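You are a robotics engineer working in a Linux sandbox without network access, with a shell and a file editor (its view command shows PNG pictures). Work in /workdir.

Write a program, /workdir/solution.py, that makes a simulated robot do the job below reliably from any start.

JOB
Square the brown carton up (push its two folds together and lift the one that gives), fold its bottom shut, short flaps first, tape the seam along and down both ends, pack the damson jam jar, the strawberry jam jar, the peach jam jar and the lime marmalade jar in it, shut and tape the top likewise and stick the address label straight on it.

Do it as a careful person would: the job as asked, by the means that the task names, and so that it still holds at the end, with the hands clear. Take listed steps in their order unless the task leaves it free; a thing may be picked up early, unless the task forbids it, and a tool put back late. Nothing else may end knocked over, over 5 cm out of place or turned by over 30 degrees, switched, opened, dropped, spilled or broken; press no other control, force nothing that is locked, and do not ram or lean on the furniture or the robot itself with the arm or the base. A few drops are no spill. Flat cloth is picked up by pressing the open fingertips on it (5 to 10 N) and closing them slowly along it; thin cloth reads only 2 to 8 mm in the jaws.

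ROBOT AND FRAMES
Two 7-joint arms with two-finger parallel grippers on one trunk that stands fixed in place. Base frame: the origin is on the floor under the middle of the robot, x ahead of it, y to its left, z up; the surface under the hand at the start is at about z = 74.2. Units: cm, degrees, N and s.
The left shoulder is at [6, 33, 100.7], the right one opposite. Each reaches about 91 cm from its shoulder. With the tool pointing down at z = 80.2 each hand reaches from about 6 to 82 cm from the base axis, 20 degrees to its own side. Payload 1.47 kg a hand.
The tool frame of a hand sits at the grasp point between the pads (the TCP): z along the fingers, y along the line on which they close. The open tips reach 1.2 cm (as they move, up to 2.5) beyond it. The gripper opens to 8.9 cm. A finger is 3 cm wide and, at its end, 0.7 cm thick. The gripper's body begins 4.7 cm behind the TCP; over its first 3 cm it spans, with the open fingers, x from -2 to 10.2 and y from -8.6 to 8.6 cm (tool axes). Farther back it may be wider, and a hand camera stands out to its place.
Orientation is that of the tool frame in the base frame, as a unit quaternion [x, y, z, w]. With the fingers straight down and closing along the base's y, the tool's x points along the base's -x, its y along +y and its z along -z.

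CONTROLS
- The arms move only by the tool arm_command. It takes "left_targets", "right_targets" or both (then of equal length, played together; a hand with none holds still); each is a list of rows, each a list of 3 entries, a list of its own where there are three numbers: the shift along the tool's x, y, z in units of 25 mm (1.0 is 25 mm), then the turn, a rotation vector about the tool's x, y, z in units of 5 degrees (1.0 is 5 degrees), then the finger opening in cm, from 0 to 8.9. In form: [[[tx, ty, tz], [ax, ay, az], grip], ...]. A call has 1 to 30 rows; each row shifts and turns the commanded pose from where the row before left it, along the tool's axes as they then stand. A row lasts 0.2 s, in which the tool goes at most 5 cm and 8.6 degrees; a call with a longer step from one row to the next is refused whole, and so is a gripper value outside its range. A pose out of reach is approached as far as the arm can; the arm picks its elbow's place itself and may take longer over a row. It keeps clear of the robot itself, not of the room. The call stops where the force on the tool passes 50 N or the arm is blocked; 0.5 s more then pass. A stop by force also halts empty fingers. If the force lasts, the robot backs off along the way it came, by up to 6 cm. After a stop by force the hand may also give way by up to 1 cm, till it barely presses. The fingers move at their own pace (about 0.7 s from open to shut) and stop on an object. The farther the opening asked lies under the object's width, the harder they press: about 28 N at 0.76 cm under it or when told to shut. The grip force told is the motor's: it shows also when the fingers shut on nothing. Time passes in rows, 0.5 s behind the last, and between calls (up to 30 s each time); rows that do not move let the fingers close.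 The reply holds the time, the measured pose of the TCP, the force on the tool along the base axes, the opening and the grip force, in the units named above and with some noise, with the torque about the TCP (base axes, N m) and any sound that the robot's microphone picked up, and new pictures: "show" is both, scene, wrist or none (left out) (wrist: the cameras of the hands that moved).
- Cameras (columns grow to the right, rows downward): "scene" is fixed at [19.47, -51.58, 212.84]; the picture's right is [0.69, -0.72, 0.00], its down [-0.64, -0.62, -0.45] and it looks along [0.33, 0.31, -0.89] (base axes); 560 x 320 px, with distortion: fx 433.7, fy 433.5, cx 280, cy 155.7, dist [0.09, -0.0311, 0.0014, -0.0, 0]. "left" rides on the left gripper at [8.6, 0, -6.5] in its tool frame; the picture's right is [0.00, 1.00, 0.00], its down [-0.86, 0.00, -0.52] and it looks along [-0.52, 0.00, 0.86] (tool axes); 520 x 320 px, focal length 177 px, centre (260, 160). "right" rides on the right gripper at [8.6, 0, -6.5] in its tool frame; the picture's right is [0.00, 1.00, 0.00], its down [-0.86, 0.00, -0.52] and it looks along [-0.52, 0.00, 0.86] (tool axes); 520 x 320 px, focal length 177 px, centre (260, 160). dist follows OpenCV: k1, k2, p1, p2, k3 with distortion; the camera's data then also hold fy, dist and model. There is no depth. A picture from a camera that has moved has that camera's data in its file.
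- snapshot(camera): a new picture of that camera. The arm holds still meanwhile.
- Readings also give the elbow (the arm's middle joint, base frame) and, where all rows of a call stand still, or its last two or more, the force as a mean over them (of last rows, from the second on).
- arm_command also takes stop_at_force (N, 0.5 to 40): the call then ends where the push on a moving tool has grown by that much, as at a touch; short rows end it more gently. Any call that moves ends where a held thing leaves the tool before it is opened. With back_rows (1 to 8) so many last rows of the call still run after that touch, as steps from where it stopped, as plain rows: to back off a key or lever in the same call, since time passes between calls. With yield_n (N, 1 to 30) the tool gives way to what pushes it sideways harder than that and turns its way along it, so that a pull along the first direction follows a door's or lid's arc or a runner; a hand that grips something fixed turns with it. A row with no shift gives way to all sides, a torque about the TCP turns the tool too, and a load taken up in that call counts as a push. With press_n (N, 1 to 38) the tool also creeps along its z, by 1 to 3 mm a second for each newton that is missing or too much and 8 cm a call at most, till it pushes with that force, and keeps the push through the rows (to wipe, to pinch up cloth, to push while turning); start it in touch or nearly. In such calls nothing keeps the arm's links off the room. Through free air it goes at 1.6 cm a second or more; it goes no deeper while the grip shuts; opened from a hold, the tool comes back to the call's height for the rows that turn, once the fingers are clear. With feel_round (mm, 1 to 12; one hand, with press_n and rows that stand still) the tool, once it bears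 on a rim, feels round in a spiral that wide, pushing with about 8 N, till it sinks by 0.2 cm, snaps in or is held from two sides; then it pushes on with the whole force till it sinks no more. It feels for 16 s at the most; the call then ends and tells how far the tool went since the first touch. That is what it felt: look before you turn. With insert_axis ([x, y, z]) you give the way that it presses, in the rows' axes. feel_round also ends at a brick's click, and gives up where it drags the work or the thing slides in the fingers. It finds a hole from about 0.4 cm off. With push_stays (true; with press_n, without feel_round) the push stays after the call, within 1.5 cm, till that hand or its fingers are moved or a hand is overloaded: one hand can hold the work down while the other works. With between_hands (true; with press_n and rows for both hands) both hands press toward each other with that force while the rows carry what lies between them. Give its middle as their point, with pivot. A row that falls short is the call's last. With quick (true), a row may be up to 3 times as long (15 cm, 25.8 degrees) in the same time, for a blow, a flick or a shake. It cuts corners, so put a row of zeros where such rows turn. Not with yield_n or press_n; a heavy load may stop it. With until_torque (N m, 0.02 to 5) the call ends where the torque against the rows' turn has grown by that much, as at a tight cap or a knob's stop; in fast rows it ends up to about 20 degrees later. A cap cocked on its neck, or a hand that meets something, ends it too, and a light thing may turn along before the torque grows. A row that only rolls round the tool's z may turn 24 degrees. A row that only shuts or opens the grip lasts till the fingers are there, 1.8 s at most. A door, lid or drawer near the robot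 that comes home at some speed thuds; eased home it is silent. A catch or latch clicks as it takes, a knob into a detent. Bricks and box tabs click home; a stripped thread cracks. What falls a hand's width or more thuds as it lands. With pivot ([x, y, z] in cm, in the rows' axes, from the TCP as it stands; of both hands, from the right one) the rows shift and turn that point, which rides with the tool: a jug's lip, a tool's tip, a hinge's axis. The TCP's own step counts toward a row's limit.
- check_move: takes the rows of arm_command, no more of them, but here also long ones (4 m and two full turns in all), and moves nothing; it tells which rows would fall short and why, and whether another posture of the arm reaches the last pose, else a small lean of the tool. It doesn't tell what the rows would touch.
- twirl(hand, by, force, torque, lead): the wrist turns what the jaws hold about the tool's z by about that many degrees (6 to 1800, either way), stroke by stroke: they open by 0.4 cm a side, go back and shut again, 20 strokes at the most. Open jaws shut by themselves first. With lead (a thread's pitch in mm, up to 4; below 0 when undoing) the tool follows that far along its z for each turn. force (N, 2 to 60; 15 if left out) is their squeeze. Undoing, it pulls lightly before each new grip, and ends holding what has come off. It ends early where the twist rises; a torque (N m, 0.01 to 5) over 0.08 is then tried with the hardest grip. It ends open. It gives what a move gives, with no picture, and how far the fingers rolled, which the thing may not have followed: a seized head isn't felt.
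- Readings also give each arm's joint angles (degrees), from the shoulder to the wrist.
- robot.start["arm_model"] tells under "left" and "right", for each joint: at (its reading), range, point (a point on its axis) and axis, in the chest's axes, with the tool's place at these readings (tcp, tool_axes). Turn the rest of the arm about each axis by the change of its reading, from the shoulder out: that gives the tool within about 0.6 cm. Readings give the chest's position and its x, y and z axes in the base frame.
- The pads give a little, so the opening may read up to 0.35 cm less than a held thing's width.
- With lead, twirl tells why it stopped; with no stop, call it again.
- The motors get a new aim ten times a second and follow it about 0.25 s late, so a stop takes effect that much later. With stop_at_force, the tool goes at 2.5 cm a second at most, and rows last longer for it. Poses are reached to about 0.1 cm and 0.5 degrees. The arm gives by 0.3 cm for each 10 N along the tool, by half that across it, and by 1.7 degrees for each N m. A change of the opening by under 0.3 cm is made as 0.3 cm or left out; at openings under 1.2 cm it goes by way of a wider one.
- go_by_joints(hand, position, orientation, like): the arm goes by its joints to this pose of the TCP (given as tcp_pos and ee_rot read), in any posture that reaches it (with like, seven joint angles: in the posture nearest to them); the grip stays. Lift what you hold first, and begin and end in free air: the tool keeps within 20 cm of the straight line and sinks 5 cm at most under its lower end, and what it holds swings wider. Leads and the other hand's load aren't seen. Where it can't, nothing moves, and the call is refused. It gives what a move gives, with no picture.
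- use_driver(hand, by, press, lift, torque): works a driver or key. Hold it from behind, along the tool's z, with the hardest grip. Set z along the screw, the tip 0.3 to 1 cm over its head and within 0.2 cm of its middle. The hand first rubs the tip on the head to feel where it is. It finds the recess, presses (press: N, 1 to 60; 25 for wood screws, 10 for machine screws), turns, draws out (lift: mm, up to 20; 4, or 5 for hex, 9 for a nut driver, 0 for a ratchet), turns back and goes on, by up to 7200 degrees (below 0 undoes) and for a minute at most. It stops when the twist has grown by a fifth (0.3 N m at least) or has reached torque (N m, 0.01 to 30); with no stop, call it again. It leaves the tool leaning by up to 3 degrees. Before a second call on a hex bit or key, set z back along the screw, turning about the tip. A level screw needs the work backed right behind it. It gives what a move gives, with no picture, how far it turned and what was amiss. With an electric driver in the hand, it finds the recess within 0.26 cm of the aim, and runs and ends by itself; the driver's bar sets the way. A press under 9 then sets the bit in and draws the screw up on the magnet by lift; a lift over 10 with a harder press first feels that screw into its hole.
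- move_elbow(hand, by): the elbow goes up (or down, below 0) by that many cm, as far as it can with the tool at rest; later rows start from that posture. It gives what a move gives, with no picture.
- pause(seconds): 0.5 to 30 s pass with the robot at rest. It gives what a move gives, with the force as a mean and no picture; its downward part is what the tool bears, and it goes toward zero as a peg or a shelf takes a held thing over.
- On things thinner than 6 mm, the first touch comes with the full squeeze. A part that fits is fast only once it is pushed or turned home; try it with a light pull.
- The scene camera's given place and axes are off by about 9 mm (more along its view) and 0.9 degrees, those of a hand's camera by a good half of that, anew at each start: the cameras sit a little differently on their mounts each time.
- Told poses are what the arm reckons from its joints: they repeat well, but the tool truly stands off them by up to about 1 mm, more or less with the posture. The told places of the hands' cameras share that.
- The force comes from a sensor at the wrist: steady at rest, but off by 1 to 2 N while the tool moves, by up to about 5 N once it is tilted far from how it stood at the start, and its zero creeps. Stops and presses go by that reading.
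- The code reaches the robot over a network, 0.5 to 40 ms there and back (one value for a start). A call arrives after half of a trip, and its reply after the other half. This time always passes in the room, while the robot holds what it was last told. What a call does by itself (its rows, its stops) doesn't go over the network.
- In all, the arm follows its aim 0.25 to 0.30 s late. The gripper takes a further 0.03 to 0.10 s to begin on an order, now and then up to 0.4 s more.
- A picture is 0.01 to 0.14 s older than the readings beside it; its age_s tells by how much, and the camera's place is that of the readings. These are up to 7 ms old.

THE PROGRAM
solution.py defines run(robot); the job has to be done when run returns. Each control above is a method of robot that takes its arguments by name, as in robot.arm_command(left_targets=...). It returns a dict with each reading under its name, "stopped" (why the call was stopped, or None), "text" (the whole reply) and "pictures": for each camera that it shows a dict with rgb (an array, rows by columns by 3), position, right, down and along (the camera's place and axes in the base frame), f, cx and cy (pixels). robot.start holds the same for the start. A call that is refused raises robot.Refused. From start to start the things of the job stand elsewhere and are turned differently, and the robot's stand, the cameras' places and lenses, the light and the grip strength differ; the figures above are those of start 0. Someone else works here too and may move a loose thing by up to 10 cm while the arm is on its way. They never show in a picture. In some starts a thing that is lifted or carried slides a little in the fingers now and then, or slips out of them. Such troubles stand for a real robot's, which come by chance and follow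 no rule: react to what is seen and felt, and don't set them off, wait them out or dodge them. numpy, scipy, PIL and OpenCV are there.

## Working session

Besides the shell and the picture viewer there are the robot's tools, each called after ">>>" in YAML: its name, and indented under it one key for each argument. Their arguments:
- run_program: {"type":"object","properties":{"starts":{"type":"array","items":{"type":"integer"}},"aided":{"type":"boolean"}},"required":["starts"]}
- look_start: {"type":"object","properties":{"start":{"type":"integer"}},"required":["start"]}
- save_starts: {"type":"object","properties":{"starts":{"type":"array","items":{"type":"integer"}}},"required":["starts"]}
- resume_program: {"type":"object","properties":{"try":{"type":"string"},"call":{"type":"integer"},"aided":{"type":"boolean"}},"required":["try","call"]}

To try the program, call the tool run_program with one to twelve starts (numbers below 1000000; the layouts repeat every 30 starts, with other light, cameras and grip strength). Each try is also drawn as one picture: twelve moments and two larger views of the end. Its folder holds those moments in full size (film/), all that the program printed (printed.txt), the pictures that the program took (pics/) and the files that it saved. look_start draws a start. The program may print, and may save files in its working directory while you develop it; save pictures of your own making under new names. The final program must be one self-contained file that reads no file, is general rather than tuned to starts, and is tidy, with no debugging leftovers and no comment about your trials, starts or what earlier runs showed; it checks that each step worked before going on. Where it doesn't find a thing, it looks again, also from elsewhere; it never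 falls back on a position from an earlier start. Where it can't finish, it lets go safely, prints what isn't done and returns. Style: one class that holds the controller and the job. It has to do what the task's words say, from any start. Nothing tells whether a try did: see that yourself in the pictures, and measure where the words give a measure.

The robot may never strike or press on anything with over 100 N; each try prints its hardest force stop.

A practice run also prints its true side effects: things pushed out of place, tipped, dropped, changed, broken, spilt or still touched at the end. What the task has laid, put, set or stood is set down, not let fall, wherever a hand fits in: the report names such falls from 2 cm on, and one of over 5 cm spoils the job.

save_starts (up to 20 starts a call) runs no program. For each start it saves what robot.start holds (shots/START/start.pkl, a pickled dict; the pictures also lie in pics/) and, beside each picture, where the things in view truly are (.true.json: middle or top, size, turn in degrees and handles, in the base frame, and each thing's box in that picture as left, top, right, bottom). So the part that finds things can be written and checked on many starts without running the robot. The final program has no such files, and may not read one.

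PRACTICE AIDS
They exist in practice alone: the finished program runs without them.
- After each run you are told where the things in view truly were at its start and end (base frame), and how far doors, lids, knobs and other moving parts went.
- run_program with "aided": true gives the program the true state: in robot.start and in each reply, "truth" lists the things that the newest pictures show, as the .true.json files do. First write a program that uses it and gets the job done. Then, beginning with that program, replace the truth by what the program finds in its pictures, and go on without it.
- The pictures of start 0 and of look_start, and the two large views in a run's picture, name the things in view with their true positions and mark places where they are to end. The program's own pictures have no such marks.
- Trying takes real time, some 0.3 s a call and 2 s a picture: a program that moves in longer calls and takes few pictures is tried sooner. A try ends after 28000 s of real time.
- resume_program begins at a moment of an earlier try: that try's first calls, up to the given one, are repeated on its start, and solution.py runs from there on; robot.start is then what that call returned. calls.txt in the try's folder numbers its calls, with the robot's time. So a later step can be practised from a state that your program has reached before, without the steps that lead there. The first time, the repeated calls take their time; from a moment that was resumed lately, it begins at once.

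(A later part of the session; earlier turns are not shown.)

```bash
cd /workdir && cat dev/p2_vision.py
```

```text
    # ---------------------------------------------------------------- seeing

    def view(self, hand, picture=None):
        """A hand camera's picture with its true place, and with the pixels that no hand or arm hides."""
        picture = picture or self.call('snapshot', camera=hand)['pictures'][hand]
        rgb = cv2.GaussianBlur(picture['rgb'].astype(np.float32) / 255, (0, 0), 0.7)
        view = corrected({'hand': hand, 'rgb': rgb, 'hsv': balanced(rgb, self.white[hand]), 'f': picture['f'],
                          'place': np.array(picture['position']), 'centre': np.array([picture['cx'], picture['cy']]),
                          'axes': np.column_stack([picture[axis] for axis in ('right', 'down', 'along')])},
                         self.camera_error[hand])
        other = HANDS[hand == 'left']
        position, axes = self.pose(other)
        forearm = np.vstack([block(joint, 6) for joint in (position - WRIST_LENGTH * axes[:, 2],
                                                           np.array(self.reading[other + '_elbow']))])
        hidden = (placed(hand_shape(min(8.9, self.opening(hand)))[:4], *self.pose(hand))
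                  + placed(hand_shape(min(8.9, self.opening(other))), position, axes) + [forearm])
        if self.carries(hand) in JARS:
            hidden += placed([drum(1.5 * Z, 3.2, 4)], *self.pose(hand))
        return {**view, 'clear': drawn(view, hidden) == 0}

    @staticmethod
    def camera_at(hand, target, offset, down=-X):
        """The pose of an open hand whose camera sees a target well clear of the fingers, from as near an offset as it can."""
        place = target + offset
        while True:
            axes = tool_axes(target - place, down) @ turned(Y, 15 + CAMERA_TILT) @ turned(Z, 180)
            pose = place - axes @ CAMERA_PLACE, axes, 8.9
            spare = reach_left_over(hand, pose)
            if 2.5 < spare < 42:
                return pose
            place = place + unit(SHOULDER[hand] + 10 * Z - place) * (1 if spare < 20 else -1)

    def look(self, hand, target, offset, down=-X):
        self.move(**{hand: self.camera_at(hand, target, offset, down)[:2 if self.carries(hand) else 3]})
        return self.view(hand)

    def survey(self):
        """Look over the table from several places: find the mat and the jars, and calibrate the hands' cameras."""
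        self.camera_error = {hand: np.zeros(6) for hand in HANDS}
        self.white = {hand: whitening(self.robot.start['pictures'][hand]['rgb'] / 255) for hand in HANDS}
        views = [self.view(hand, self.robot.start['pictures'][hand]) for hand in HANDS]
        for hand in HANDS:
            self.rest(hand)
        for target in ([62, -22, MAT_TOP], [55, -40, MAT_TOP], [55, 0, MAT_TOP]):
            views.append(self.look('right', np.array(target), [-3, 0, 48]))
            self.mat = self.fit_mat(views[-1])
            if self.mat is not None:
                break
        self.need(self.mat is not None, 'the packing mat is not to be seen')
        overview, targets = len(views) - 1, {'left': self.mat + 33 * Y, 'right': self.mat - 17 * Y}
        for offset, twist in (((-5, 4, 29), 60), ((-24, 5, 27), -5), ((-7, 0, 40), -10)):
            for hand, target in targets.items():
                self.go(hand, self.camera_at(hand, target, np.multiply(offset, [1, SIDE[hand], 1]),
                                             -heading(SIDE[hand] * twist)), ELBOW_UP)
            views += [self.view(hand) for hand in HANDS]
        views = self.calibrated(views)
        self.mat = self.fit_mat(views[overview])
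        self.mark('mat', self.mat)
        self.set_carton(self.mat, -Y, 'flat')
        self.gun = self.fit_gun(views[-1])
        for view in views[-4::2]:
            self.label = self.fit_label(view, LABEL_HEIGHT) or self.label
            self.note_jars(view)
        for hand in HANDS:
            self.rest(hand)

    def calibrated(self, views):
        """Set the cameras' errors and tints from the first views, and give these views as they truly are."""
        self.camera_error = mount_errors(views)
        self.mark('calibrated', *self.camera_error.values())
        for hand in HANDS:
            self.white[hand] = whitening(np.vstack([view['rgb'][self.bare_table(view)] for view in views if view['hand'] == hand]))
        return [{**corrected(view, self.camera_error[view['hand']]), 'hsv': balanced(view['rgb'], self.white[view['hand']])}
                for view in views]

    def bare_table(self, view):
        """The pixels that show the grey table beside the mat."""
        table, mat = (drawn(view, [block(self.mat, half)]) > 0 for half in ([16, 50, 0], MAT_HALF_SIZE + 2))
        return table & ~mat & view['clear'] & colourless(view)

    @staticmethod
    def fit_mat(view):
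        """The middle of the green mat; or None."""
        green = [on_level(view, patch, MAT_TOP) for patch in patches(coloured(view, 'mat'), 300)]
        if not green or len(green[0]) < 1000:
            return None
        points = np.vstack([part for part in green if np.linalg.norm(part.mean(0) - green[0].mean(0)) < 45])
        covered = grown(coloured(view, 'card') | coloured(view, 'red'), 2)
        values, _ = fit([(coloured(view, 'mat'), view['clear'] & ~covered)],
                        lambda values: [drawn(view, [block(np.r_[values, MAT_TOP], MAT_HALF_SIZE)])],
                        np.percentile(points[:, :2], [0.5, 99.5], axis=0).mean(0), [5, 5])
        return np.r_[values, MAT_TOP]

    def on_table(self, point):
        return abs(point[0] - self.mat[0]) < 19 and -45 < point[1] - self.mat[1] < 56

    def near_mat(self, point):
        return abs(point[0] - self.mat[0]) < 18 and abs(point[1] - self.mat[1]) < 28

    def card_in(self, view):
        """The pixels that show card, and those that tell whether they do."""
        card = grown(~grown(~coloured(view, 'card'), 1), 1)
        card = ~grown(~grown(card, 3), 3)
        counts = view['clear'] & (card | ~binary_fill_holes(card))
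        if self.gun:
            counts = counts & (drawn(view, placed([drum(GUN_ROLL, 6, 3)], self.gun[0], turned(Z, self.gun[1]))) == 0)
        return card, counts

    def free_end(self, stance):
        """Whether it is the bottom (0) or the top (1) whose flaps can be handled."""
        return int(stance == 'upright' or (stance == 'lying' and self.leans[0].min() > 70))

    def fit_carton(self, views, stance, any_flaps):
        """How well the carton, standing so, fits some pictures, and then its middle, direction, skew and free flaps' leans."""
        def outline(values):
            leans = self.leans.copy()
            leans[self.free_end(stance)] = np.clip(values[4:], -110, 90)
            shape = placed(carton_shape(stance, values[3], leans), np.r_[values[:2], height], turned(Z, values[2]))
            return [drawn(view, shape) for view in views]

        height, targets = MAT_TOP + MIDDLE_HEIGHT[stance], [self.card_in(view) for view in views]
        may_skew = stance in ('flat', 'on flaps') and self.leans[0].min() < 30
        places = [np.r_[self.middle[:2], bearing(self.u)]]
        for patch in patches(np.all(targets[0], axis=0), 1500)[:3]:
            points = on_level(views[0], patch, height + (0 if stance == 'flat' else LID))
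            place, size, angle = cv2.minAreaRect(points[:, :2].astype(np.float32))
            turn = (angle + 90 * (size[1] > size[0]) - bearing(self.u) + 90) % 180 - 90
            if self.near_mat(place):
                places += [np.r_[place, bearing(self.u) + more] for more in (turn, 0)]
        flaps = self.leans[self.free_end(stance)]
        guesses = [flaps] + [[flaps[0], 0, 0], [flaps[0], 45, 45]] * any_flaps
        spread = np.r_[9, 9, 30, 10 if may_skew else 0.3, [0.1 + 40 * any_flaps] * 3]
        best = 0, stance, None
        for place in places:
            for guess in guesses:
                values, agreement = fit(targets, outline, np.r_[place, 0, guess], spread)
                self.mark('carton fit', stance, values, agreement)
                if agreement > best[0] and self.near_mat(values):
                    best = agreement, stance, values
            if best[0] > GOOD_FIT:
                break
        return best

    def find_carton(self, beside_left=False, any_flaps=False):
        """Look where the carton is, in which of the stances that it may have, and on request how its flaps lean.

        From above alone, leaning flaps look like a shift of the carton; so they are looked at from its end too.
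        """
        for aside in (0, 0, 8 * Z - 6 * X, 8 * Z - 10 * Y):
            offset = {'flat': -2 * X + 32 * Z, 'lying': -17 * X + 27 * Z, 'on flaps': -3 * X + 35 * Z,
                      'upright': -1 * X + 41 * Z}[self.stance]
            offset, down = (8 * self.u - 4 * self.v + 28 * Z, -self.v) if beside_left else (offset, -X)
            views = [self.look('right', self.middle, offset + aside, down)]
            if any_flaps:
                views.append(self.look('left', self.middle + 3 * Z, 20 * Z - 28 * self.u + aside, -self.u))
                self.rest('left')
            agreement, stance, values = max((self.fit_carton(views, stance, any_flaps) for stance in self.possible_stances),
                                            key=lambda one: one[0])
            if agreement > GOOD_FIT - 0.03 * any_flaps:
                before = self.middle
                self.set_carton(values, heading(values[2]), stance)
                if np.linalg.norm(self.middle - before) < 6:
                    self.skew, self.possible_stances = values[3], {stance}
                    if any_flaps:
                        self.free_flaps()[:] = 90 if min(values[5:]) > 70 else np.clip(values[4:], -110, 90)
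                    return views[0]
        self.need(False, 'the carton is not to be seen as it should stand')

    def fit_gun(self, view):
        """The middle and the direction of the tape gun where it lies; or None."""
        def outline(values):
            return [drawn(view, placed(gun_shape(), np.r_[values[:2], GUN_HEIGHT], turned(Z, values[2])))]

        red = coloured(view, 'red')
        parts = [on_level(view, patch, GUN_HEIGHT + 2).mean(0) for patch in patches(red & view['clear'], 150)[:5]]
        found = []
        for core, handle in itertools.permutations(parts, 2):
            if 8 < np.linalg.norm(core - handle) < 16 and self.on_table(core):
                yaw = bearing(core - handle) - 11
                guess = np.r_[(core - turned(Z, yaw) @ GUN_ROLL)[:2], yaw]
                found.append(fit([(red, view['clear'])], outline, guess, [3, 3, 20], (5, 2)))
        values, agreement = max(found, key=lambda one: one[1], default=(None, 0))
        self.mark('gun fit', values, agreement)
        return (np.r_[values[:2], GUN_HEIGHT], values[2]) if agreement > 0.7 else None

    def find_gun(self):
        place = self.gun[0] if self.gun else self.mat - 32 * Y
        for offset in ([-6, 0, 32], [-6, 0, 32], [-10, 0, 45], [-10, 15, 45], [-10, -15, 45]):
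            found = self.fit_gun(self.look('right', place, offset))
            if found and np.linalg.norm(found[0] - place) < 6:
                self.gun = found
                return
            place = found[0] if found else place
        self.need(False, 'the tape gun is not to be seen')

    def find_gun_in_hand(self):
        """Look how the gun hangs between the fingers, and so where its roller is. Tells whether it is well held."""
        view, (position, axes) = self.view('right'), self.pose('right')

        def in_hand(sag, along, deeper):
            turn = turned(Y, -sag) @ DOWN
            return turn @ ([along, 0, deeper] - GUN_GRIP), turn

        def outline(values):
            return [drawn(view, placed(placed(gun_shape()[:1], *in_hand(*values)), position, axes))]

        counts = view['clear'] & ~grown(drawn(view, placed(placed(gun_shape()[1:], *in_hand(GUN_SAG, 0, 0)), position, axes)) > 0, 8)
        values, agreement = fit([(coloured(view, 'red'), counts)], outline, [GUN_SAG, 0, 0], [10, 2, 0.3])
        self.mark('gun in hand', values, agreement)
        place, turn = in_hand(*values)
        self.gun_axes, self.roller = turn @ DOWN, place + turn @ GUN_ROLLER
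        return agreement > 0.8 and abs(values[0] - GUN_SAG) < 10 and abs(values[1]) < 2.5

    def fit_jar(self, view, name):
        """The middle of a jar that stands upright on the table, in full view but for the label's overhang; or None."""
        def outline(values):
            """The lid has the jar's colour, and the glass under it may have."""
            lid = drum(np.r_[values, TABLE_TOP + JAR_HEIGHT - 0.5], LID_RADIUS, 0.5)
            jar = drum(np.r_[values, TABLE_TOP + JAR_HEIGHT / 2], LID_RADIUS, JAR_HEIGHT / 2)
            return [np.maximum(drawn(view, [lid]), drawn(view, [jar]) * (0.3 + 0.5 * seen))]

        seen, counts, found = coloured(view, name) & (view['hsv'][..., 2] > 0.25), view['clear'], []
        hidden = ~np.pad(counts[1:-1, 1:-1], 1)
        if self.label:
            counts = counts & (drawn(view, [block(self.label[0], LABEL_HALF_SIZE + 0.2, turned(Z, self.label[1]))]) == 0)
        for patch in patches(seen & counts, 60)[:6]:
            guess = on_level(view, patch, TABLE_TOP + 0.8 * JAR_HEIGHT).mean(0)
            at_carton = all(abs([self.u, self.v] @ (guess - self.middle)) < [HALF_LENGTH + 2, HALF_WIDTH + 2])
            if self.on_table(guess) and not at_carton and not (self.gun and np.linalg.norm(guess - self.gun[0]) < 16):
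                values, agreement = fit([(seen, counts)], outline, guess[:2], [2, 2], (5, 2))
                inside = outline(values)[0] > 0.5
                if (inside & hidden).sum() < 0.01 * inside.sum():
                    found.append((agreement * grown(inside, 3)[tuple(np.int32(patch).T[::-1])].mean(), values))
        agreement, values = max(found, key=lambda one: one[0], default=(0, None))
        self.mark('fit ' + name, values, agreement)
        return np.r_[values, TABLE_TOP + JAR_HEIGHT / 2] if agreement > 0.7 else None

    def note_jars(self, view):
        for name in JARS:
            place = None if name in self.packed else self.fit_jar(view, name)
            if place is not None:
                self.jars[name] = place

    def jar_in_carton(self, view, name):
        """Where in the carton (s, t) a disc as large as a lid shows a jar's colour more vividly than all round it; or None."""
        grid = np.stack(np.meshgrid(np.arange(-55, 56), np.arange(-40, 41)), axis=-1) / 5
        pixels = np.float32(project(view, self.at(grid[..., :1], grid[..., 1:], JAR_HEIGHT - SHORT_HINGE)) - 0.5)
        chroma = np.float32(coloured(view, name) * view['clear'] * view['hsv'][..., 1] * view['hsv'][..., 2])
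        radius = np.linalg.norm(grid[25:-25, 40:-40], axis=-1)
        disc, ring = (cv2.filter2D(cv2.remap(chroma, pixels, None, cv2.INTER_LINEAR), -1, area / area.sum())
                      for area in (radius < LID_RADIUS - 0.3, (radius > LID_RADIUS + 0.3) & (radius < 3)))
        contrast = (disc - ring) / (disc + 0.1) * (abs(grid) < [HALF_LENGTH - 2, HALF_WIDTH - 2]).all(-1)
        self.mark('lid ' + name, grid.reshape(-1, 2)[contrast.argmax()], contrast.max())
        return grid.reshape(-1, 2)[contrast.argmax()] if contrast.max() > 0.55 else None

    def look_into_carton(self, any_flaps=False):
        """Find the open carton, and note where in it the jars are."""
        view = self.find_carton(any_flaps=any_flaps)
        for name in self.lifted - set(map(self.carries, HANDS)):
            place = self.jar_in_carton(view, name)
            if place is not None:
                self.packed[name] = place
                self.jars.pop(name, None)

    @staticmethod
    def stripes(view, height):
        """The middle and the crosswise direction of each red patch on a level that could be the label's stripe."""
        found = []
        for patch in patches(grown(coloured(view, 'red'), 2), 80)[:8]:
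            points = on_level(view, patch, height)[:, :2]
            variances, directions = np.linalg.eigh(np.cov(points.T))
            width, length = np.sqrt(12 * np.abs(variances))
            if 5 < length < 11 and width < 3.5:
                found.append(np.r_[points.mean(0), (bearing(directions[:, 0]) + 90) % 180 - 90])
        return found

    def fit_label(self, view, height):
        """The middle and the direction of the label, lying level; or None."""
        def outline(values):
            return [drawn(view, [block(np.r_[values[:2], height], LABEL_HALF_SIZE, turned(Z, values[2]))])]

        found, value = [], view['hsv'][..., 2]
        for guess in filter(self.on_table, self.stripes(view, height)):
            paper = colourless(view) & (value > 0.62 * np.percentile(value[outline(guess)[0] > 0], 80))
            printed = drawn(view, [block(np.r_[guess[:2], height], LABEL_HALF_SIZE - [1.2, 0.8, 0], turned(Z, guess[2]))])
            found.append(fit([(paper | (printed > 0), view['clear'])], outline, guess, [1.5, 1.5, 6], (3, 1.5)))
        values, agreement = max(found, key=lambda one: one[1], default=(None, 0))
        self.mark('label fit', values, agreement)
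        return (np.r_[values[:2], height], values[2]) if agreement > 0.7 else None

    def shows_tape(self, view, stations):
        """Whether the colour at each of these places (s, h) on the seam is much deeper than beside it, and not dark as in a gap."""
        def least(offset, s, h):
            spots = project(view, np.array([self.at(s, t, h) for t in (-offset, offset)]))
            return np.min([cv2.getRectSubPix(view['hsv'], (3, 3), spot).mean((0, 1)) for spot in spots], axis=0)

        seam, beside = (np.array([least(offset, *station) for station in stations]) for offset in (0.5, 5.2))
        self.mark('tape', (seam - beside)[:, 1], (seam / beside)[:, 2].min())
        return all(seam[:, 1] > beside[:, 1] + 0.08) and all(seam[:, 2] > 0.7 * beside[:, 2])
```

```bash
cd /workdir && cat dev/p4_tape.py dev/p7_run.py
```

```text
    # ---------------------------------------------------------------- taping

    def holding_gun(self, s, h, tilt):
        """The right hand's pose with the roller at s along the seam, h above the lid, and the handle tilted ahead."""
        axes = tool_axes(self.v, sin(tilt) * self.u - cos(tilt) * Z) @ self.gun_axes.T
        return self.at(s, 0, LID + h) - axes @ self.roller, axes, 0.0

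    def on_gun(self, lift, opening, lean=None):
        middle, yaw = self.gun
        axes = turned(Z, yaw) @ DOWN @ turned(Y, self.gun_lean if lean is None else lean)
        return middle + turned(Z, yaw) @ GUN_GRIP + lift * Z, axes, opening

    def over_gun(self):
        """The gun hanging nose down above its place."""
        return self.on_gun(22, 0)[0] - 2 * X, leaning(-X, 10, X), 0.0

    def take_gun(self):
        """Grip the gun by its handle and lift it. Where it has fallen close to something, the hand stands steeper."""
        def spare(lean):
            return min(self.room_for(self.on_gun(0, 6.5, lean), 'tape gun'), reach_left_over('right', self.on_gun(8, 6.5, lean)), 1.5)

        self.gun_lean = max((GUN_LEAN, 28, 14, 0), key=spare)
        self.go('right', self.over_gun(), ELBOW_FOR_TAPING)
        for _ in range(4):
            self.move(right=self.on_gun(8, 6.5))
            before, self.gun = self.gun, self.fit_gun(self.view('right')) or self.gun
            if np.linalg.norm(self.gun[0] - before[0]) < 1.5:
                break
        self.move(right=self.on_gun(4.5, 6.5))
        self.need(self.move(right=self.on_gun(0, 6.5), stop_at_force=12), 'the fingers came down on the tape gun')
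        self.mark('at gun')
        self.need(1.7 < self.grip('right', 0) < 2.8, 'the fingers missed the handle of the tape gun')
        self.held, self.gun_home = ('right', 'tape gun'), self.gun_home or self.gun
        self.move(right=[self.on_gun(5, 0), self.over_gun()])
        self.mark('gun level')

    def gun_aside(self):
        return self.holding_gun(ROLLER_AT_WALL + 8, 12, 35)

    def set_elbow_for_pass(self):
        """Swing the right elbow to the middle of the places from which the pass ends with the joints well within range."""
        def ends_well(angles):
            elbow, forearm, bend, wrist = self.angles_after('right', angles, way)[3:]
            return elbow < 162 and 25 < forearm < 75 and bend > -80 and 80 < wrist < 150

        way = self.path({'right': [self.holding_gun(*station) for station in GUN_WAY]}, 3, 6, 1, False)['right']
        now = np.array(self.reading['right_joint angles'])
        good = list(filter(ends_well, (self.angles_after('right', now + [turn, 0, -turn, 0, turn, 0, 0], way[:1] * 3)
                                       for turn in range(-18, 61, 6))))
        self.mark('elbow', now, [angles[2] for angles in good])
        with contextlib.suppress(Refusal):
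            self.go_by_joints('right', way[0], good[len(good) // 2] if good else now)

    def bring_gun(self):
        """Get the gun, well held, to the carton's right end."""
        self.put_gun_back()
        self.find_carton(beside_left=True)
        self.rest('right')
        self.find_gun()
        self.take_gun()
        self.need(self.find_gun_in_hand(), 'the tape gun hangs askew in the fingers')
        self.move(right=[self.gun_aside(), self.holding_gun(*GUN_WAY[0])], turn=6)
        self.set_elbow_for_pass()
        self.need(self.find_gun_in_hand(), 'the tape gun hangs askew in the fingers')

    def put_gun_down(self):
        self.gun = self.gun_home
        self.move(right=self.over_gun(), turn=6)
        self.move(right=[self.on_gun(7, 0), self.on_gun(2.5, 0)])
        self.held = None
        self.move(right=self.on_gun(0, 0), step=0.7, hold=2)
        self.mark('gun down')
        self.grip('right', 6.5)
        self.move(right=[self.on_gun(7, 6.5), self.over_gun()[:2]])
        self.rest('right')

    def put_gun_back(self):
        """Lay the gun where it was taken from, and see that it lies there."""
        for _ in range(3 if self.gun_home else 0):
            if self.held:
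                self.put_gun_down()
            self.find_gun()
            if np.linalg.norm(self.gun[0] - self.gun_home[0]) < 2 and cos(self.gun[1] - self.gun_home[1]) > cos(12):
                self.gun_home = None
                return
            self.take_gun()
        self.need(not self.gun_home, 'the tape gun would not stay in its place')

    def roller_place(self):
        position, axes = self.pose('right')
        place = position + axes @ self.roller - self.at(0, 0, LID)
        return np.array([place @ self.u, place[2]])

    def roll_to(self, place, tilt, side, force, free):
        """Roll the gun to a place (s, h), pressed on card that faces at the angle `side` from u.

        Gives the card's push on the roller, along u and upward.
        """
        face = cos(side) * self.u + sin(side) * Z
        pose = self.holding_gun(*place, tilt)
        across = np.cross(self.v, pose[1] @ self.roller)
        give = ARM_GIVE * face + WRIST_GIVE * across * (across @ face)
        self.move(right=moved(pose, -force * give), step=0.5, turn=3, hold=1, on=True, must=False)
        push = self.force('right') - free
        self.mark('roll %.1f %.1f %d %d' % (*place, tilt, side) + ' f=%.1f,%.1f' % (push @ self.u, push[2]))
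        return np.array([push @ self.u, push[2]])

    def roll_along(self, side, stations, force, free):
        """Roll over a flat face of the carton through stations (s or h, tilt). Tells whether the roller bears on it."""
        face, asked = np.array([cos(side), sin(side)]), force
        for station, tilt in stations:
            for _ in range(4):
                place = np.where(abs(face) > 0.5, self.roller_place(), station)
                push = self.roll_to(place, tilt, side, asked, free) @ face
                if (place - self.roller_place()) @ face < 0.15:
                    asked = np.clip(asked + 0.6 * (force - push), force, 1.6 * force)
                if push > 0.65 * force:
                    break
        return push > 0.4 * force

    def roll_round(self, corner, first, tilts, free):
        """Roll round the edge where the roller's ways along two faces meet, from the face at the angle `first`.

        The push is light and the way widens when it grows, or the roller would lodge in the step under the lid.
        """
        centre, radius = corner - EDGE_RADIUS * np.sign(corner), EDGE_RADIUS
        for side, tilt in zip(np.linspace(first, first + 90, 6), np.linspace(*tilts, 6)):
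            for _ in range(5):
                push = np.linalg.norm(self.roll_to(centre + radius * heading(side)[:2], tilt, side, 3, free))
                if push < 6:
                    break
                radius += 0.2

    def anchor(self):
        """Move the left fingertips beside the gun's way, as near the carton's middle as they reach, and press the lid there."""
        u, v = self.u, self.v
        axes = tool_axes(0.73 * u - 0.46 * v - 0.5 * Z, v + 0.55 * Z)
        poses = [by_tips(self.at(s, 5.8, LID + 0.9), axes) for s in range(0, -7, -1)]
        pose = next((pose for pose in poses if reach_left_over('left', pose) > 7), poses[-1])
        way = [moved(pose, 3 * Z - 5 * u), moved(pose, 1.2 * Z)]
        if not self.move(left=[(self.pose('left')[0] + 2.5 * Z - 1.5 * u,)] + way, step=3, hold=2, on=True, must=False):
            self.shift('left', 12 * Z - 14 * u + 10 * v, must=False)
            self.go('left', moved(pose, 20 * Z - 16 * u + 10 * v), LEFT_POSTURE['anchoring'])
            self.move(left=way, step=3, hold=2, must=False)
        self.bear('left', -22 * Z, self.force('left'), travel=3)

    def tape_seam(self):
        """Roll the tape up the right end, along the seam and down the left end, and cut it there.

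        Once the tape sticks, the gun is tied to the carton, so the pass goes on to the cut whatever happens.
        """
        u, v, gun, wall = self.u, self.v, self.holding_gun, ROLLER_AT_WALL
        self.move(right=[gun(wall + 2, -6, 3), gun(wall + 1.3, -6, 3)], step=2, hold=2)
        free = self.force('right')
        self.need(self.roll_along(0, [(-6, 3)] * 2, 6, free), 'the roller does not bear on the carton')
        self.roll_along(0, [(h, 3) for h in (-4.5, -3, -1.5)], 6, free)
        middle = self.roller_place()[0] - wall
        self.roll_round(np.array([middle + wall, ROLLER_RADIUS + 0.2]), 0, (3, 18), free)
        self.roll_along(90, [(s, 18) for s in (9.3, 8, 6.3, 4.4, 2.5)], 9, free)
        self.mark('half way')
        self.anchor()
        self.mark('anchored')
        self.roll_along(90, [(middle + s, 24 - 2.8 * s) for s in (0, -2, -4, -6, -7.5, -8.8)], 8, free)
        self.roll_round(np.array([middle - wall, self.roller_place()[1]]), 90, (48, 54), free)
        self.roll_along(180, [(h, 54) for h in (-0.9, -2.4, -3.9, -5.4)], 6, free)
        self.mark('down near wall')
        self.sounds = ''
        for tilt in (54, 48, 44, 41, 38, 35):
            if 'snap' not in self.sounds:
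                self.roll_along(180, [(-6.8, tilt)], 5, free)
        self.mark('tilted')
        self.move(right=gun(middle - wall - 3, -6.8, 42), step=1, hold=2, on=True, must=False)
        self.mark('off wall')
        self.move(right=[gun(-wall - 3, 4, 42), gun(-wall, 12, 42)], step=2, must=False)
        self.mark('cut')
        self.move(left=[(self.pose('left')[0] + by,) for by in (4.5 * Z - 2 * u, 10 * Z - 9 * u + 8 * v)], on=True, must=False)
        self.shift('right', 4 * Z + 3 * X - 22 * Y, must=False)
        self.rest('left')
        self.go('right', self.gun_aside(), WRIST_ROLLED)

    def is_taped(self):
        """Look whether tape lies along the whole seam and down both ends."""
        if not self.shows_tape(self.find_carton(), [(s, LID) for s in range(-9, 10, 3)]):
            return False
        for hand, offset, down in (('right', 12 * self.u + 14 * Z - 6 * self.v, -self.v), ('left', 10 * Z - 16 * self.u, -self.u)):
            view = self.look(hand, self.at(-SIDE[hand] * HALF_LENGTH, 0, 3), offset, down)
            self.rest(hand)
            if not self.shows_tape(view, [(-SIDE[hand] * (HALF_LENGTH + CARD), LID - depth) for depth in (1, 2, 3)]):
                return False
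        return True


    # ---------------------------------------------------------------- the job

    def square_carton(self):
        self.find_carton()
        if self.stance == 'flat':
            self.lay_out()
            self.square_up()

    def stand_on_flaps(self):
        if self.stance == 'lying':
            self.turn_carton((0, 1.4), 'on flaps', 15.8)
            self.find_carton()
        self.need(self.stance == 'on flaps', 'the carton did not stay on its flaps')

    def shut_and_tape(self):
        """Fold the upper flaps, the short ones first, and tape their seam."""
        if self.free_flaps().min() > 70:
            if self.is_taped():
                return
            self.swivel_shut(*self.working_place())
        elif self.free_flaps()[1] < 15:
            self.swivel()
        if self.free_flaps()[0] < 30:
            self.fold_short_flaps(106 if self.packed else 118)
            self.find_carton(any_flaps=True)
            self.need(self.free_flaps()[0] > 30, 'the short flaps sprang back')
        if self.free_flaps()[1:].min() < 30:
            self.fold_long_flaps()
        free = self.hold_flaps_down()
        self.attempt(self.bring_gun, hands=['right'])
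        self.need(self.bear('left', -18 * Z, free), 'the left hand lost the long flaps')
        self.tape_seam()
        self.attempt(self.put_gun_back, hands=['right'])
        self.need(self.is_taped(), 'the tape does not lie along the seam and down both ends')

    def look_without_gun(self):
        """Look how the carton and its flaps stand. By its outline alone, a taped lid might pass for upright flaps."""
        was_shut = self.free_flaps().min() > 70
        self.put_gun_back()
        if self.shows_tape(self.find_carton(any_flaps=True), [(s, LID) for s in (-3, 0, 3)]) and was_shut:
            self.free_flaps()[:] = 90
            self.find_carton()

    def turn_over(self):
        if self.stance == 'on flaps':
            self.find_carton()
            self.swivel_shut(self.turning_place(), -Y)
            self.turn_carton((0, 0), 'lying', 15)
            self.find_carton()
        if self.stance == 'lying':
            self.turn_carton((-2.5, 1.5), 'upright', 14)
            self.find_carton()
        self.need(self.stance == 'upright', 'the carton did not turn over')

    def open_wide(self):
        if self.free_flaps()[1:].max() > -18:
            self.swivel()
            self.splay_long_flaps()
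        self.look_into_carton(any_flaps=True)

    def withdraw(self, hands):
        """Take hands up and away; one that carries nothing opens and goes to its resting place."""
        for hand in hands:
            carries = self.carries(hand) or (hand == 'left' and self.label_in_hand)
            if not carries and self.aim[hand][2] == 0 and 0.2 < self.opening(hand) < 6:
                self.grip(hand, self.opening(hand) + 2)
            self.rise(hand, 102)
            if not carries:
                self.grip(hand, 8.9)
                self.rest(hand)

    def attempt(self, step, look_again=None, hands=HANDS, tries=5):
        """Do a step; after trouble, draw back, look how things stand and try again."""
        for done in range(tries):
            try:
                if done:
                    self.withdraw(hands)
                    if look_again:
                        look_again()
                return step()
            except Trouble as trouble:
                self.mark('TROUBLE ' + str(trouble))
                if done == tries - 1:
                    raise

    def steps(self):
        """The steps of the job: what each is called, how it is done, and how things are looked at before another try."""
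        return [('looking the table over', self.survey, None), ('finding the jars', lambda: self.find_jars(JARS), None),
                ('squaring the carton up', self.square_carton, None),
                ('standing it bottom up', self.stand_on_flaps, self.find_carton),
                ('shutting and taping its bottom', self.shut_and_tape, self.look_without_gun),
                ('turning it over', self.turn_over, self.find_carton),
                ('opening it wide', self.open_wide, functools.partial(self.find_carton, any_flaps=True)),
                *((f'packing the {name}', functools.partial(self.pack_jar, name), self.look_into_carton) for name in JARS),
                ('shutting and taping its top', self.shut_and_tape, self.look_without_gun),
                ('sticking the label on', self.stick_label, self.find_carton)]

    def put_down(self):
        """Put back whatever the hands still carry."""
        if self.carries('right') == 'tape gun':
            self.put_gun_down()
        elif self.held:
            hand = self.held[0]
            self.rise(hand, 99)
            self.move(**{hand: [self.raised(hand, self.taken_at[:2], 99), moved(self.taken_at[:2], 4.5 * Z)]})
            self.set_jar_down(hand, self.taken_at, -Z)
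        if self.label_in_hand:
            self.rise('left', 99)
            self.move(left=[self.on_feeder(4, 14, 0), self.on_feeder(0, 0.7, 0), self.on_feeder(0, 0.7, 3), self.on_feeder(5, 1, 3)])
            self.label_in_hand = False

    def do_job(self):
        steps = self.steps()
        try:
            while steps:
                self.attempt(*steps[0][1:])
                self.mark('DONE ' + steps[0][0])
                steps.pop(0)
        except Trouble as trouble:
            print(f'Stopped because {trouble}. Not done: {", ".join(step[0] for step in steps)}.')
        for step in (self.put_down, lambda: self.withdraw(['left']), lambda: self.withdraw(['right'])):
            try:
                self.attempt(step, tries=2)
            except Trouble as trouble:
                print(f'The hands may not be clear, because {trouble}.')
```

```bash
cd /workdir && (time python3 dev/jarbench.py '08*' | tail -15) 2>&1; cat dev/limits.py; cat dev/sim.py | head -80; nproc
```

```text
miss  083_start189/k405_left.pkl damso [ 1361.    324.3 -5997.1] 0.00
miss  083_start189/k409_left.pkl damso [ 1361.    324.3 -5997.1] 0.00
miss  083_start189/k413_right.pkl damso [ 1361.    324.3 -5997.1] 0.00
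miss  083_start189/k417_left.pkl damso [ 1361.    324.3 -5997.1] 0.00
miss  083_start189/k421_right.pkl damso [ 1361.    324.3 -5997.1] 0.00
WRONG 083_start193/k022_right.pkl straw [59.6   0.06 77.1 ] [60.1  1.7 77.1] 0.94
WRONG 083_start193/k022_right.pkl lime  [68.38  3.9  77.1 ] [69.1  6.  77.1] 0.97
miss  083_start195/k341_right.pkl peach [51.8 -3.2 77.1] 0.00
miss  083_start195/k355_right.pkl peach [51.8 -3.2 77.1] 0.43
miss  083_start202/k354_right.pkl peach [59.5  5.3 77.1] 0.39
WRONG 083_start205/k021_right.pkl damso [54.54 13.93 77.1 ] [54.3 12.7 77.1] 0.93
miss  083_start206/k370_right.pkl lime  [55.   6.7 77.1] 0.00
WRONG 083_start209/k022_right.pkl lime  [51.3  -0.75 77.1 ] [50.9 -1.8 77.1] 0.94
miss  083_start209/k752_right.pkl straw [42.   2.2 77.1] 0.00
miss  083_start209/k752_right.pkl lime  [50.9 -1.8 77.1] 0.00

real	0m39.497s
user	0m37.125s
sys	0m6.386s
import pickle,numpy as np,glob,sys,os
lo=np.array([-175,-116,-175,-3,-175,-95,-175]); hi=np.array([175,118,175,165,175,178,175])
for run in sorted(glob.glob('/workdir/runs/'+sys.argv[1])):
    if not os.path.exists(run+'/calls.pkl'): continue
    marks=[(int(l.split()[0]),' '.join(l.split(' L[')[0].split()[1:4])) for l in open(run+'/log.txt') if l[0].isdigit()]
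    f=open(run+'/calls.pkl','rb'); last={}
    while True:
        try: c=pickle.load(f)
        except Exception: break
        for h in ('left','right') if 'left_joint angles' in c['after'] else ():
            q=np.array(c['after'].get(h+'_joint angles',[0]*7)); m=np.minimum(q-lo,hi-q); m[3]+=12
            if m.min()<float(sys.argv[2]) and c['n']>8 and last.get(h,-99)<c['n']-12:
                last[h]=c['n']; prev=[t for n,t in marks if n<=c['n']][-1:]
                print(run[14:],c['n'],h,'J%d'%(m.argmin()+1),np.int32(q),prev)
exec(open('/workdir/dev/kv.py').read())
st=pickle.load(open('/workdir/shots/0/start.pkl','rb'))
LO=np.array([-175,-116,-175,-3,-175,-95,-175]); HI=np.array([175,118,175,163,175,178,175])
def js(q): return str([int(x) for x in q]).replace(' ','')
class Rb: start=st
class Sim(CartonPacker):
    def __init__(s,hands=HANDS):
        super().__init__(Rb); s.TR={h:[] for h in HANDS}; s.hands=hands; s.log=[]; s.jitter=0
        for h in HANDS: s.setq(h,[-7,-29,1,119,0,90,-6] if h=='left' else [-3,-13,0,102,0,90,-4])
    def setq(s,h,q):
        p,R=s.tool_at(h,q); s.reading.update({h+'_joint angles':np.array(q,float),h+'_tcp_pos':p,h+'_ee_rot':Rotation.from_matrix(R).as_quat()}); s.aim[h]=(p,R,s.aim[h][2])
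    def move(s,left=None,right=None,step=4.5,turn=8.4,rows=1,hold=0,on=False,must=True,**o):
        ways={h:w if isinstance(w,list) else [w] for h,w in zip(HANDS,(left,right)) if w is not None}
        for h,path in s.path(ways,min(step*2,3),5,1,False).items():
            if h in s.hands:
                q=s.reading[h+'_joint angles']
                for pose in path[1:]: q=s.angles_after(h,q,[pose]); s.TR[h].append(q)
                s.setq(h,q)
            s.aim[h]=(*s.aim[h][:2],path[-1][2]); s.reading[h+'_gripper_width']=path[-1][2]
        return True
    def go_by_joints(s,h,pose,like):
        if h not in s.hands: return
        like=np.array(like,float); s.setq(h,like); q=s.angles_after(h,like,s.path({h:[pose]},3,5,1,False)[h][1:]); M=[q]
        def miss(a):
            p,R=s.tool_at(h,a); return np.r_[pose[0]-p,turn_vector(pose[1]@R.T)]
        for sign in (1,-1):
            a=q; d=None; part=[]
            for _ in range(28):
                n=np.linalg.svd(approx_fprime(a,miss,0.01))[2][-1]; n=n*(sign*np.sign(n[np.abs(n).argmax()]) if d is None else np.sign(n@d)); d=n; a=s.angles_after(h,a+7*n,[pose]); part.append(a)
            M=M+part if sign==1 else part[::-1]+M
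        i=int(np.argmin([np.linalg.norm(a-like) for a in M])); s.setq(h,M[int(np.clip(i+s.jitter//7,0,len(M)-1))]); s.log.append(js(s.reading[h+'_joint angles']))
    def need(s,*a): pass
    def bear(s,*a,**k): return True
    def call(s,*a,**k): pass
    def mark(s,tag,*v):
        if tag in s.tags: s.log.append(js(s.reading[s.hands[0]+'_joint angles']))
    tags=()
    def worst(s,h):
        T=np.array(s.TR[h]); m=np.minimum(T-LO,HI-T); m[:,3]=HI[3]-T[:,3]+10; i=np.unravel_index(m.argmin(),m.shape); return int(m.min()),i[1]+1,int(abs(np.diff(T,axis=0)).max()),int(T[:,3].min())
PLACES=[(59,-14),(60.25,-16.8),(61,-20),(60,-26),(64,-30),(67,-19)]
def place(b,m,stance): b.set_carton(m,heading(bearing(np.r_[m,0]-SHOULDER['right'])-54.5),stance)
2
```

```bash
cd /workdir && cat dev/p5_jars.py dev/p6_label.py
```

```text
    # ---------------------------------------------------------------- jars

    def jar_grasp(self, hand, name, place, tilts):
        """The roomiest pose in reach from which a hand grips a jar by its top: (merit, pose); or None."""
        found, ahead = [], bearing(place - SHOULDER[hand])
        for tilt, turn in itertools.product(tilts, range(-90, 91, 15)):
            pose = place + (JAR_GRIP_HEIGHT - JAR_HEIGHT / 2) * Z, leaning(-heading(ahead + turn), tilt, heading(ahead + turn)), 7.2
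            if min(reach_left_over(hand, pose), reach_left_over(hand, moved(pose, 12 * Z))) > 2.5:
                room = self.room_for(pose, name)
                failed = sum(np.trace(pose[1].T @ axes) > 2.8 for axes in self.failed_grasps)
                if room > -0.8:
                    found.append((min(room, 2.5) + 2 * min(room, 0.8) - abs(turn) / 100 - tilt / 60 - 1.5 * failed, pose))
        return max(found, key=lambda one: one[0], default=None)

    def search_table(self, names):
        """Look over the table from one place after another, till these jars' places are known. Gives those not found."""
        for hand, ahead, left, back in (('left', -6, 34, 8), ('left', 4, 40, 16), ('right', -6, 14, 8), ('left', -8, 26, 20),
                                        ('right', -4, -22, 8)):
            if set(names) - set(self.jars):
                self.note_jars(self.look(hand, self.mat + [ahead, left, 0], [-back, 0, 38]))
                self.rest(hand)
        return [name for name in names if name not in self.jars]

    def find_jars(self, names):
        for name in self.search_table(names):
            raise Trouble(f'the {name} is not to be seen standing on the table')

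    def sight_jar(self, hand, name):
        """Look where a jar is now, from where the hand is or else from nearby. Gives how far it is from where it was."""
        before = self.jars.pop(name)
        self.note_jars(self.view(hand))
        for offset in ([-15, 0, 26], [-8, 10, 33], [-8, -10, 33]):
            if name not in self.jars:
                self.rise(hand, 97)
                self.note_jars(self.look(hand, before, offset))
        self.need(name in self.jars, f'the {name} is not where it was')
        return self.jars[name] - before

    def take_jar(self, hand, name, tilts):
        """Grip a jar and lift it over the others. Tells whether it was within the hand's reach."""
        for _ in range(5):
            grasp = self.jar_grasp(hand, name, self.jars[name], tilts)
            if grasp is None:
                return False
            pose, fingers = grasp[1], grasp[1][1][:, 2]
            self.rise(hand, 99)
            self.move(**{hand: [self.raised(hand, moved(pose, -10 * fingers), 99), moved(pose, -10 * fingers)]})
            off = self.sight_jar(hand, name)
            if np.linalg.norm(off) < 1.5:
                break
        pose, place = moved(pose, off), self.jars.pop(name)
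        self.move(**{hand: [moved(pose, -10 * fingers), moved(pose, -4.5 * fingers)]})
        self.failed_grasps.append(pose[1])
        self.need(self.move(**{hand: pose}, stop_at_force=6), f'the fingers came down on the {name}')
        self.failed_grasps = []
        self.need(3.5 < self.grip(hand, 0) < 5.5, f'the fingers missed the {name}')
        self.mark('jar gripped')
        self.held, self.taken_at = (hand, name), pose
        self.lifted.add(name)
        if self.label and all(abs((place - self.label[0]) @ turned(Z, self.label[1]))[:2] < LABEL_HALF_SIZE[:2] + JAR_RADIUS):
            self.shift(hand, 0.3 * Z - 3.5 * heading(self.label[1]), step=1)
        self.shift(hand, 9.5 * Z, step=3)
        return True

    def set_jar_down(self, hand, pose, way_in):
        """Lower the jar along a direction till it stands, let it go, and draw the hand out the same way."""
        landed = not self.move(**{hand: (pose[0] + 1.5 * way_in, pose[1])}, stop_at_force=4)
        self.mark('jar down')
        self.need(landed and self.pose(hand)[0][2] < pose[0][2] + 2.2, 'a jar did not get down to its place')
        self.held = None
        self.grip(hand, self.opening(hand) + 1.2)
        self.shift(hand, -9 * way_in, step=2)

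    def hand_on(self, name, tilt):
        """Let the left hand stand its jar where the right one reaches it."""
        found, held_at = [], np.degrees(np.arccos(min(1, -self.aim['left'][1][2, 2])))
        for x, y in itertools.product(range(-12, 4, 3), range(13, 42, 3)):
            place = self.mat + [x, y, JAR_HEIGHT / 2]
            if all(np.linalg.norm(place - there) > 7.5 for there in self.jars.values()):
                put = self.jar_grasp('left', name, place, [held_at])
                take = put and self.jar_grasp('right', name, place, [tilt])
                if take:
                    found.append((min(put[0], take[0]) + 0.02 * x - 2 * (abs(y - MAT_HALF_SIZE[1]) < 2.6), put[1], place))
        self.need(found, f'there is no free place for the {name} that both hands reach')
        _, pose, place = max(found, key=lambda one: one[0])
        self.move(left=(pose[0] + 9.5 * Z, pose[1]), step=3.5, turn=6)
        self.shift('left', -5 * Z)
        self.set_jar_down('left', pose, -Z)
        self.jars[name] = place
        self.rest('left')

    def pack_jar(self, name):
        """Stand a jar at a free place in the carton. The hand leans inward so that its links pass the short flap."""
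        def room(slot):
            return min([6] + [np.linalg.norm(slot[:2] - other) for other in self.packed.values()])

        if name in self.packed:
            return
        s, t, tilt = max(np.array(JAR_SLOTS), key=room)
        if not self.held:
            self.find_jars([name])
            if not self.take_jar('right', name, [tilt]):
                self.rest('right')
                self.take_jar('left', name, (0, 20, 35, 48))
        if self.carries('left'):
            self.hand_on(name, tilt)
            self.take_jar('right', name, [tilt])
        self.jars.pop(name, None)
        self.need(self.held, f'the {name} is out of reach')
        lean = turned(self.v, -12 * np.sign(s))
        pose = self.at(s, t, JAR_GRIP_HEIGHT + 0.2 - SHORT_HINGE), lean @ leaning(-self.v, tilt, self.v)
        way_in = -lean @ Z
        self.move(right=[self.raised('right', self.pose('right'), 99), (pose[0] - 19 * way_in, pose[1])], step=3.5, turn=6)
        self.mark('over carton')
        self.set_jar_down('right', pose, way_in)
        self.shift('right', 10 * Z)
        self.look_into_carton()
        if name not in self.packed:
            self.need(self.search_table([name]), f'the {name} still stands on the table')
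            self.packed[name] = np.array([s, t])

    # ---------------------------------------------------------------- the label

    @staticmethod
    def holding_label(tips, along, pitch, opening=0.0):
        """The left hand with one fingertip over the other, pointing along the label and pitched down."""
        return by_tips(tips, tool_axes(cos(pitch) * along - sin(pitch) * Z, np.cross(along, Z)))[:2] + (opening,)

    def find_label(self):
        place = self.label[0] if self.label else self.mat + [10, 31, 7]
        for offset in ([-6, 0, 22], [-6, 0, 22], [-10, 0, 38], [-10, 15, 38]):
            found = self.fit_label(self.look('left', place, offset), LABEL_HEIGHT)
            if found and np.linalg.norm(found[0] - place) < 4:
                self.label = found
                return
            place = found[0] if found else place
        self.need(False, 'the address label is not to be seen on its feeder')

    def on_feeder(self, back, up, opening):
        along = heading(self.label[1])
        return self.holding_label(self.label[0] + (LABEL_GRIP - LABEL_HALF_SIZE[0] - back) * along + up * Z, along, 20, opening)

    def take_label(self):
        """Pinch the end of the label that stands out from the feeder, and peel it off."""
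        self.rest('left')
        self.find_label()
        self.move(left=[self.on_feeder(7, 10, 3), self.on_feeder(3, 0.6, 3)])
        self.need(self.move(left=self.on_feeder(0, 0.5, 3), stop_at_force=5), 'the fingers ran into the label feeder')
        self.grip('left', 0)
        self.mark('label gripped')
        self.move(left=[self.on_feeder(back, up, 0) for back, up in ((-0.1, 1.2), (0, 2), (0.3, 3.5), (1, 5))], step=0.5)
        self.move(left=self.on_feeder(4, 14, 0), step=2)
        self.label_in_hand = True

    def find_label_in_hand(self):
        """Find the carton, and how far the label has slid in the left fingers: ahead, to the left, and round."""
        fingers, camera = self.pose('left')[1][:, 2], self.pose('left')[1][:, 0]
        along = turned(camera, -LABEL_DROOP) @ fingers
        plane = np.column_stack([along, -camera, np.cross(camera, along)])
        stripe = self.tips('left') + (LABEL_STRIPE - LABEL_GRIP) * along
        view = self.find_carton(beside_left=True)
        for offset in (12 * self.u + 16 * Z, 16 * self.u - 4 * self.v + 12 * Z, None):
            for slide in self.stripes({**view, 'place': (view['place'] - stripe) @ plane, 'axes': plane.T @ view['axes']}, 0):
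                self.mark('label in hand', slide)
                if np.linalg.norm(slide[:2]) < 3:
                    return slide * (abs(slide) > [1, 1, 3])
            if offset is not None:
                view = self.look('right', stripe, offset, -self.v)
        self.label_in_hand = False
        self.need(False, 'the label is not in the fingers')

    def dabbing(self, s, t, height):
        back = np.interp(np.linalg.norm((self.middle - SHOULDER['right'])[:2]), [60, 68], [0, 20])
        return by_tips(self.at(s, t, LID + height), leaning(-self.v, back, self.v))

    def dab(self, places):
        """Press the right fingertips on the lid at one place (s, t) after another, and keep them on the last.

        Stroking would drag the carton over the mat.
        """
        self.move(right=[self.dabbing(*places[0], 3), self.dabbing(*places[0], 0.3)], hold=2)
        free = self.force('right')
        self.need(self.bear('right', -8 * Z, free), 'the right hand missed the lid')
        depth = (self.aim['right'][0] - self.dabbing(*places[0], 0)[0])[2]
        self.move(right=[self.dabbing(*place, depth + lift) for one, other in zip(places, places[1:])
                         for place, lift in ((one, 1.1), (other, 1.1), (other, 0), (other, 0))], rows=2, on=True)
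        self.mark('dabbed')
        self.need((self.force('right') - free)[2] > 3, 'the right hand missed the lid')

    def lay_label(self):
        """Lay the label on the lid from its far end on, and let it go while the right hand holds it down."""
        self.move(left=self.holding_label(self.at(-16, 0, LID + 12), self.u, 48), step=3.5)
        ahead, left, turn = self.find_label_in_hand()
        along = turned(Z, -turn) @ self.u
        stripe = self.at(LABEL_STRIPE - LABEL_HALF_SIZE[0], 0, LID)
        free_length = 2 * LABEL_HALF_SIZE[0] - LABEL_GRIP + ahead
        far_end = stripe - left * np.cross(Z, along) + (2 * LABEL_HALF_SIZE[0] - LABEL_STRIPE + 0.2) * along

        def laying(angle):
            return self.holding_label(far_end + (free_length - 0.15) * (sin(angle) * Z - cos(angle) * along), along, 48)

        self.move(right=self.dabbing(9, -3, 12))
        self.move(left=[moved(laying(59), 3.5 * Z), moved(laying(59), Z)], step=2.5)
        self.move(left=[laying(angle) for angle in (59, 48, 36, 24, 14, 8)], step=0.6)
        self.mark('laid')
        self.dab([(s, 0) for s in (4.9, 3.7, 2.5, 1.3)])
        self.grip('left', 1.5)
        self.label_in_hand, self.label_laid = False, True
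        self.shift('left', 0.8 * Z - 3 * along, step=0.4)
        self.shift('left', 10 * Z - 6 * along)
        self.mark('let go')
        self.shift('right', 3 * Z, on=True)
        self.rest('left')

    def stick_label(self):
        if not self.label_laid:
            if not self.label_in_hand:
                self.take_label()
            self.lay_label()
        lane = np.linspace(5, -5, 9)
        self.dab([(s, 0) for s in lane[3:]] + [(s, 3) for s in lane[::-1]] + [(s, -3) for s in lane])
        self.shift('right', 10 * Z)
        self.grip('right', 8.9)
        found = self.fit_label(self.find_carton(), self.middle[2] + LID)
        self.need(found, 'the label is not to be seen on the carton')
        self.mark('label on lid', np.array([self.u, self.v]) @ (found[0] - self.middle), (found[1] - bearing(self.u) + 90) % 180 - 90)
        self.need(abs(heading(found[1]) @ self.v) < sin(8), 'the label sits askew')
```

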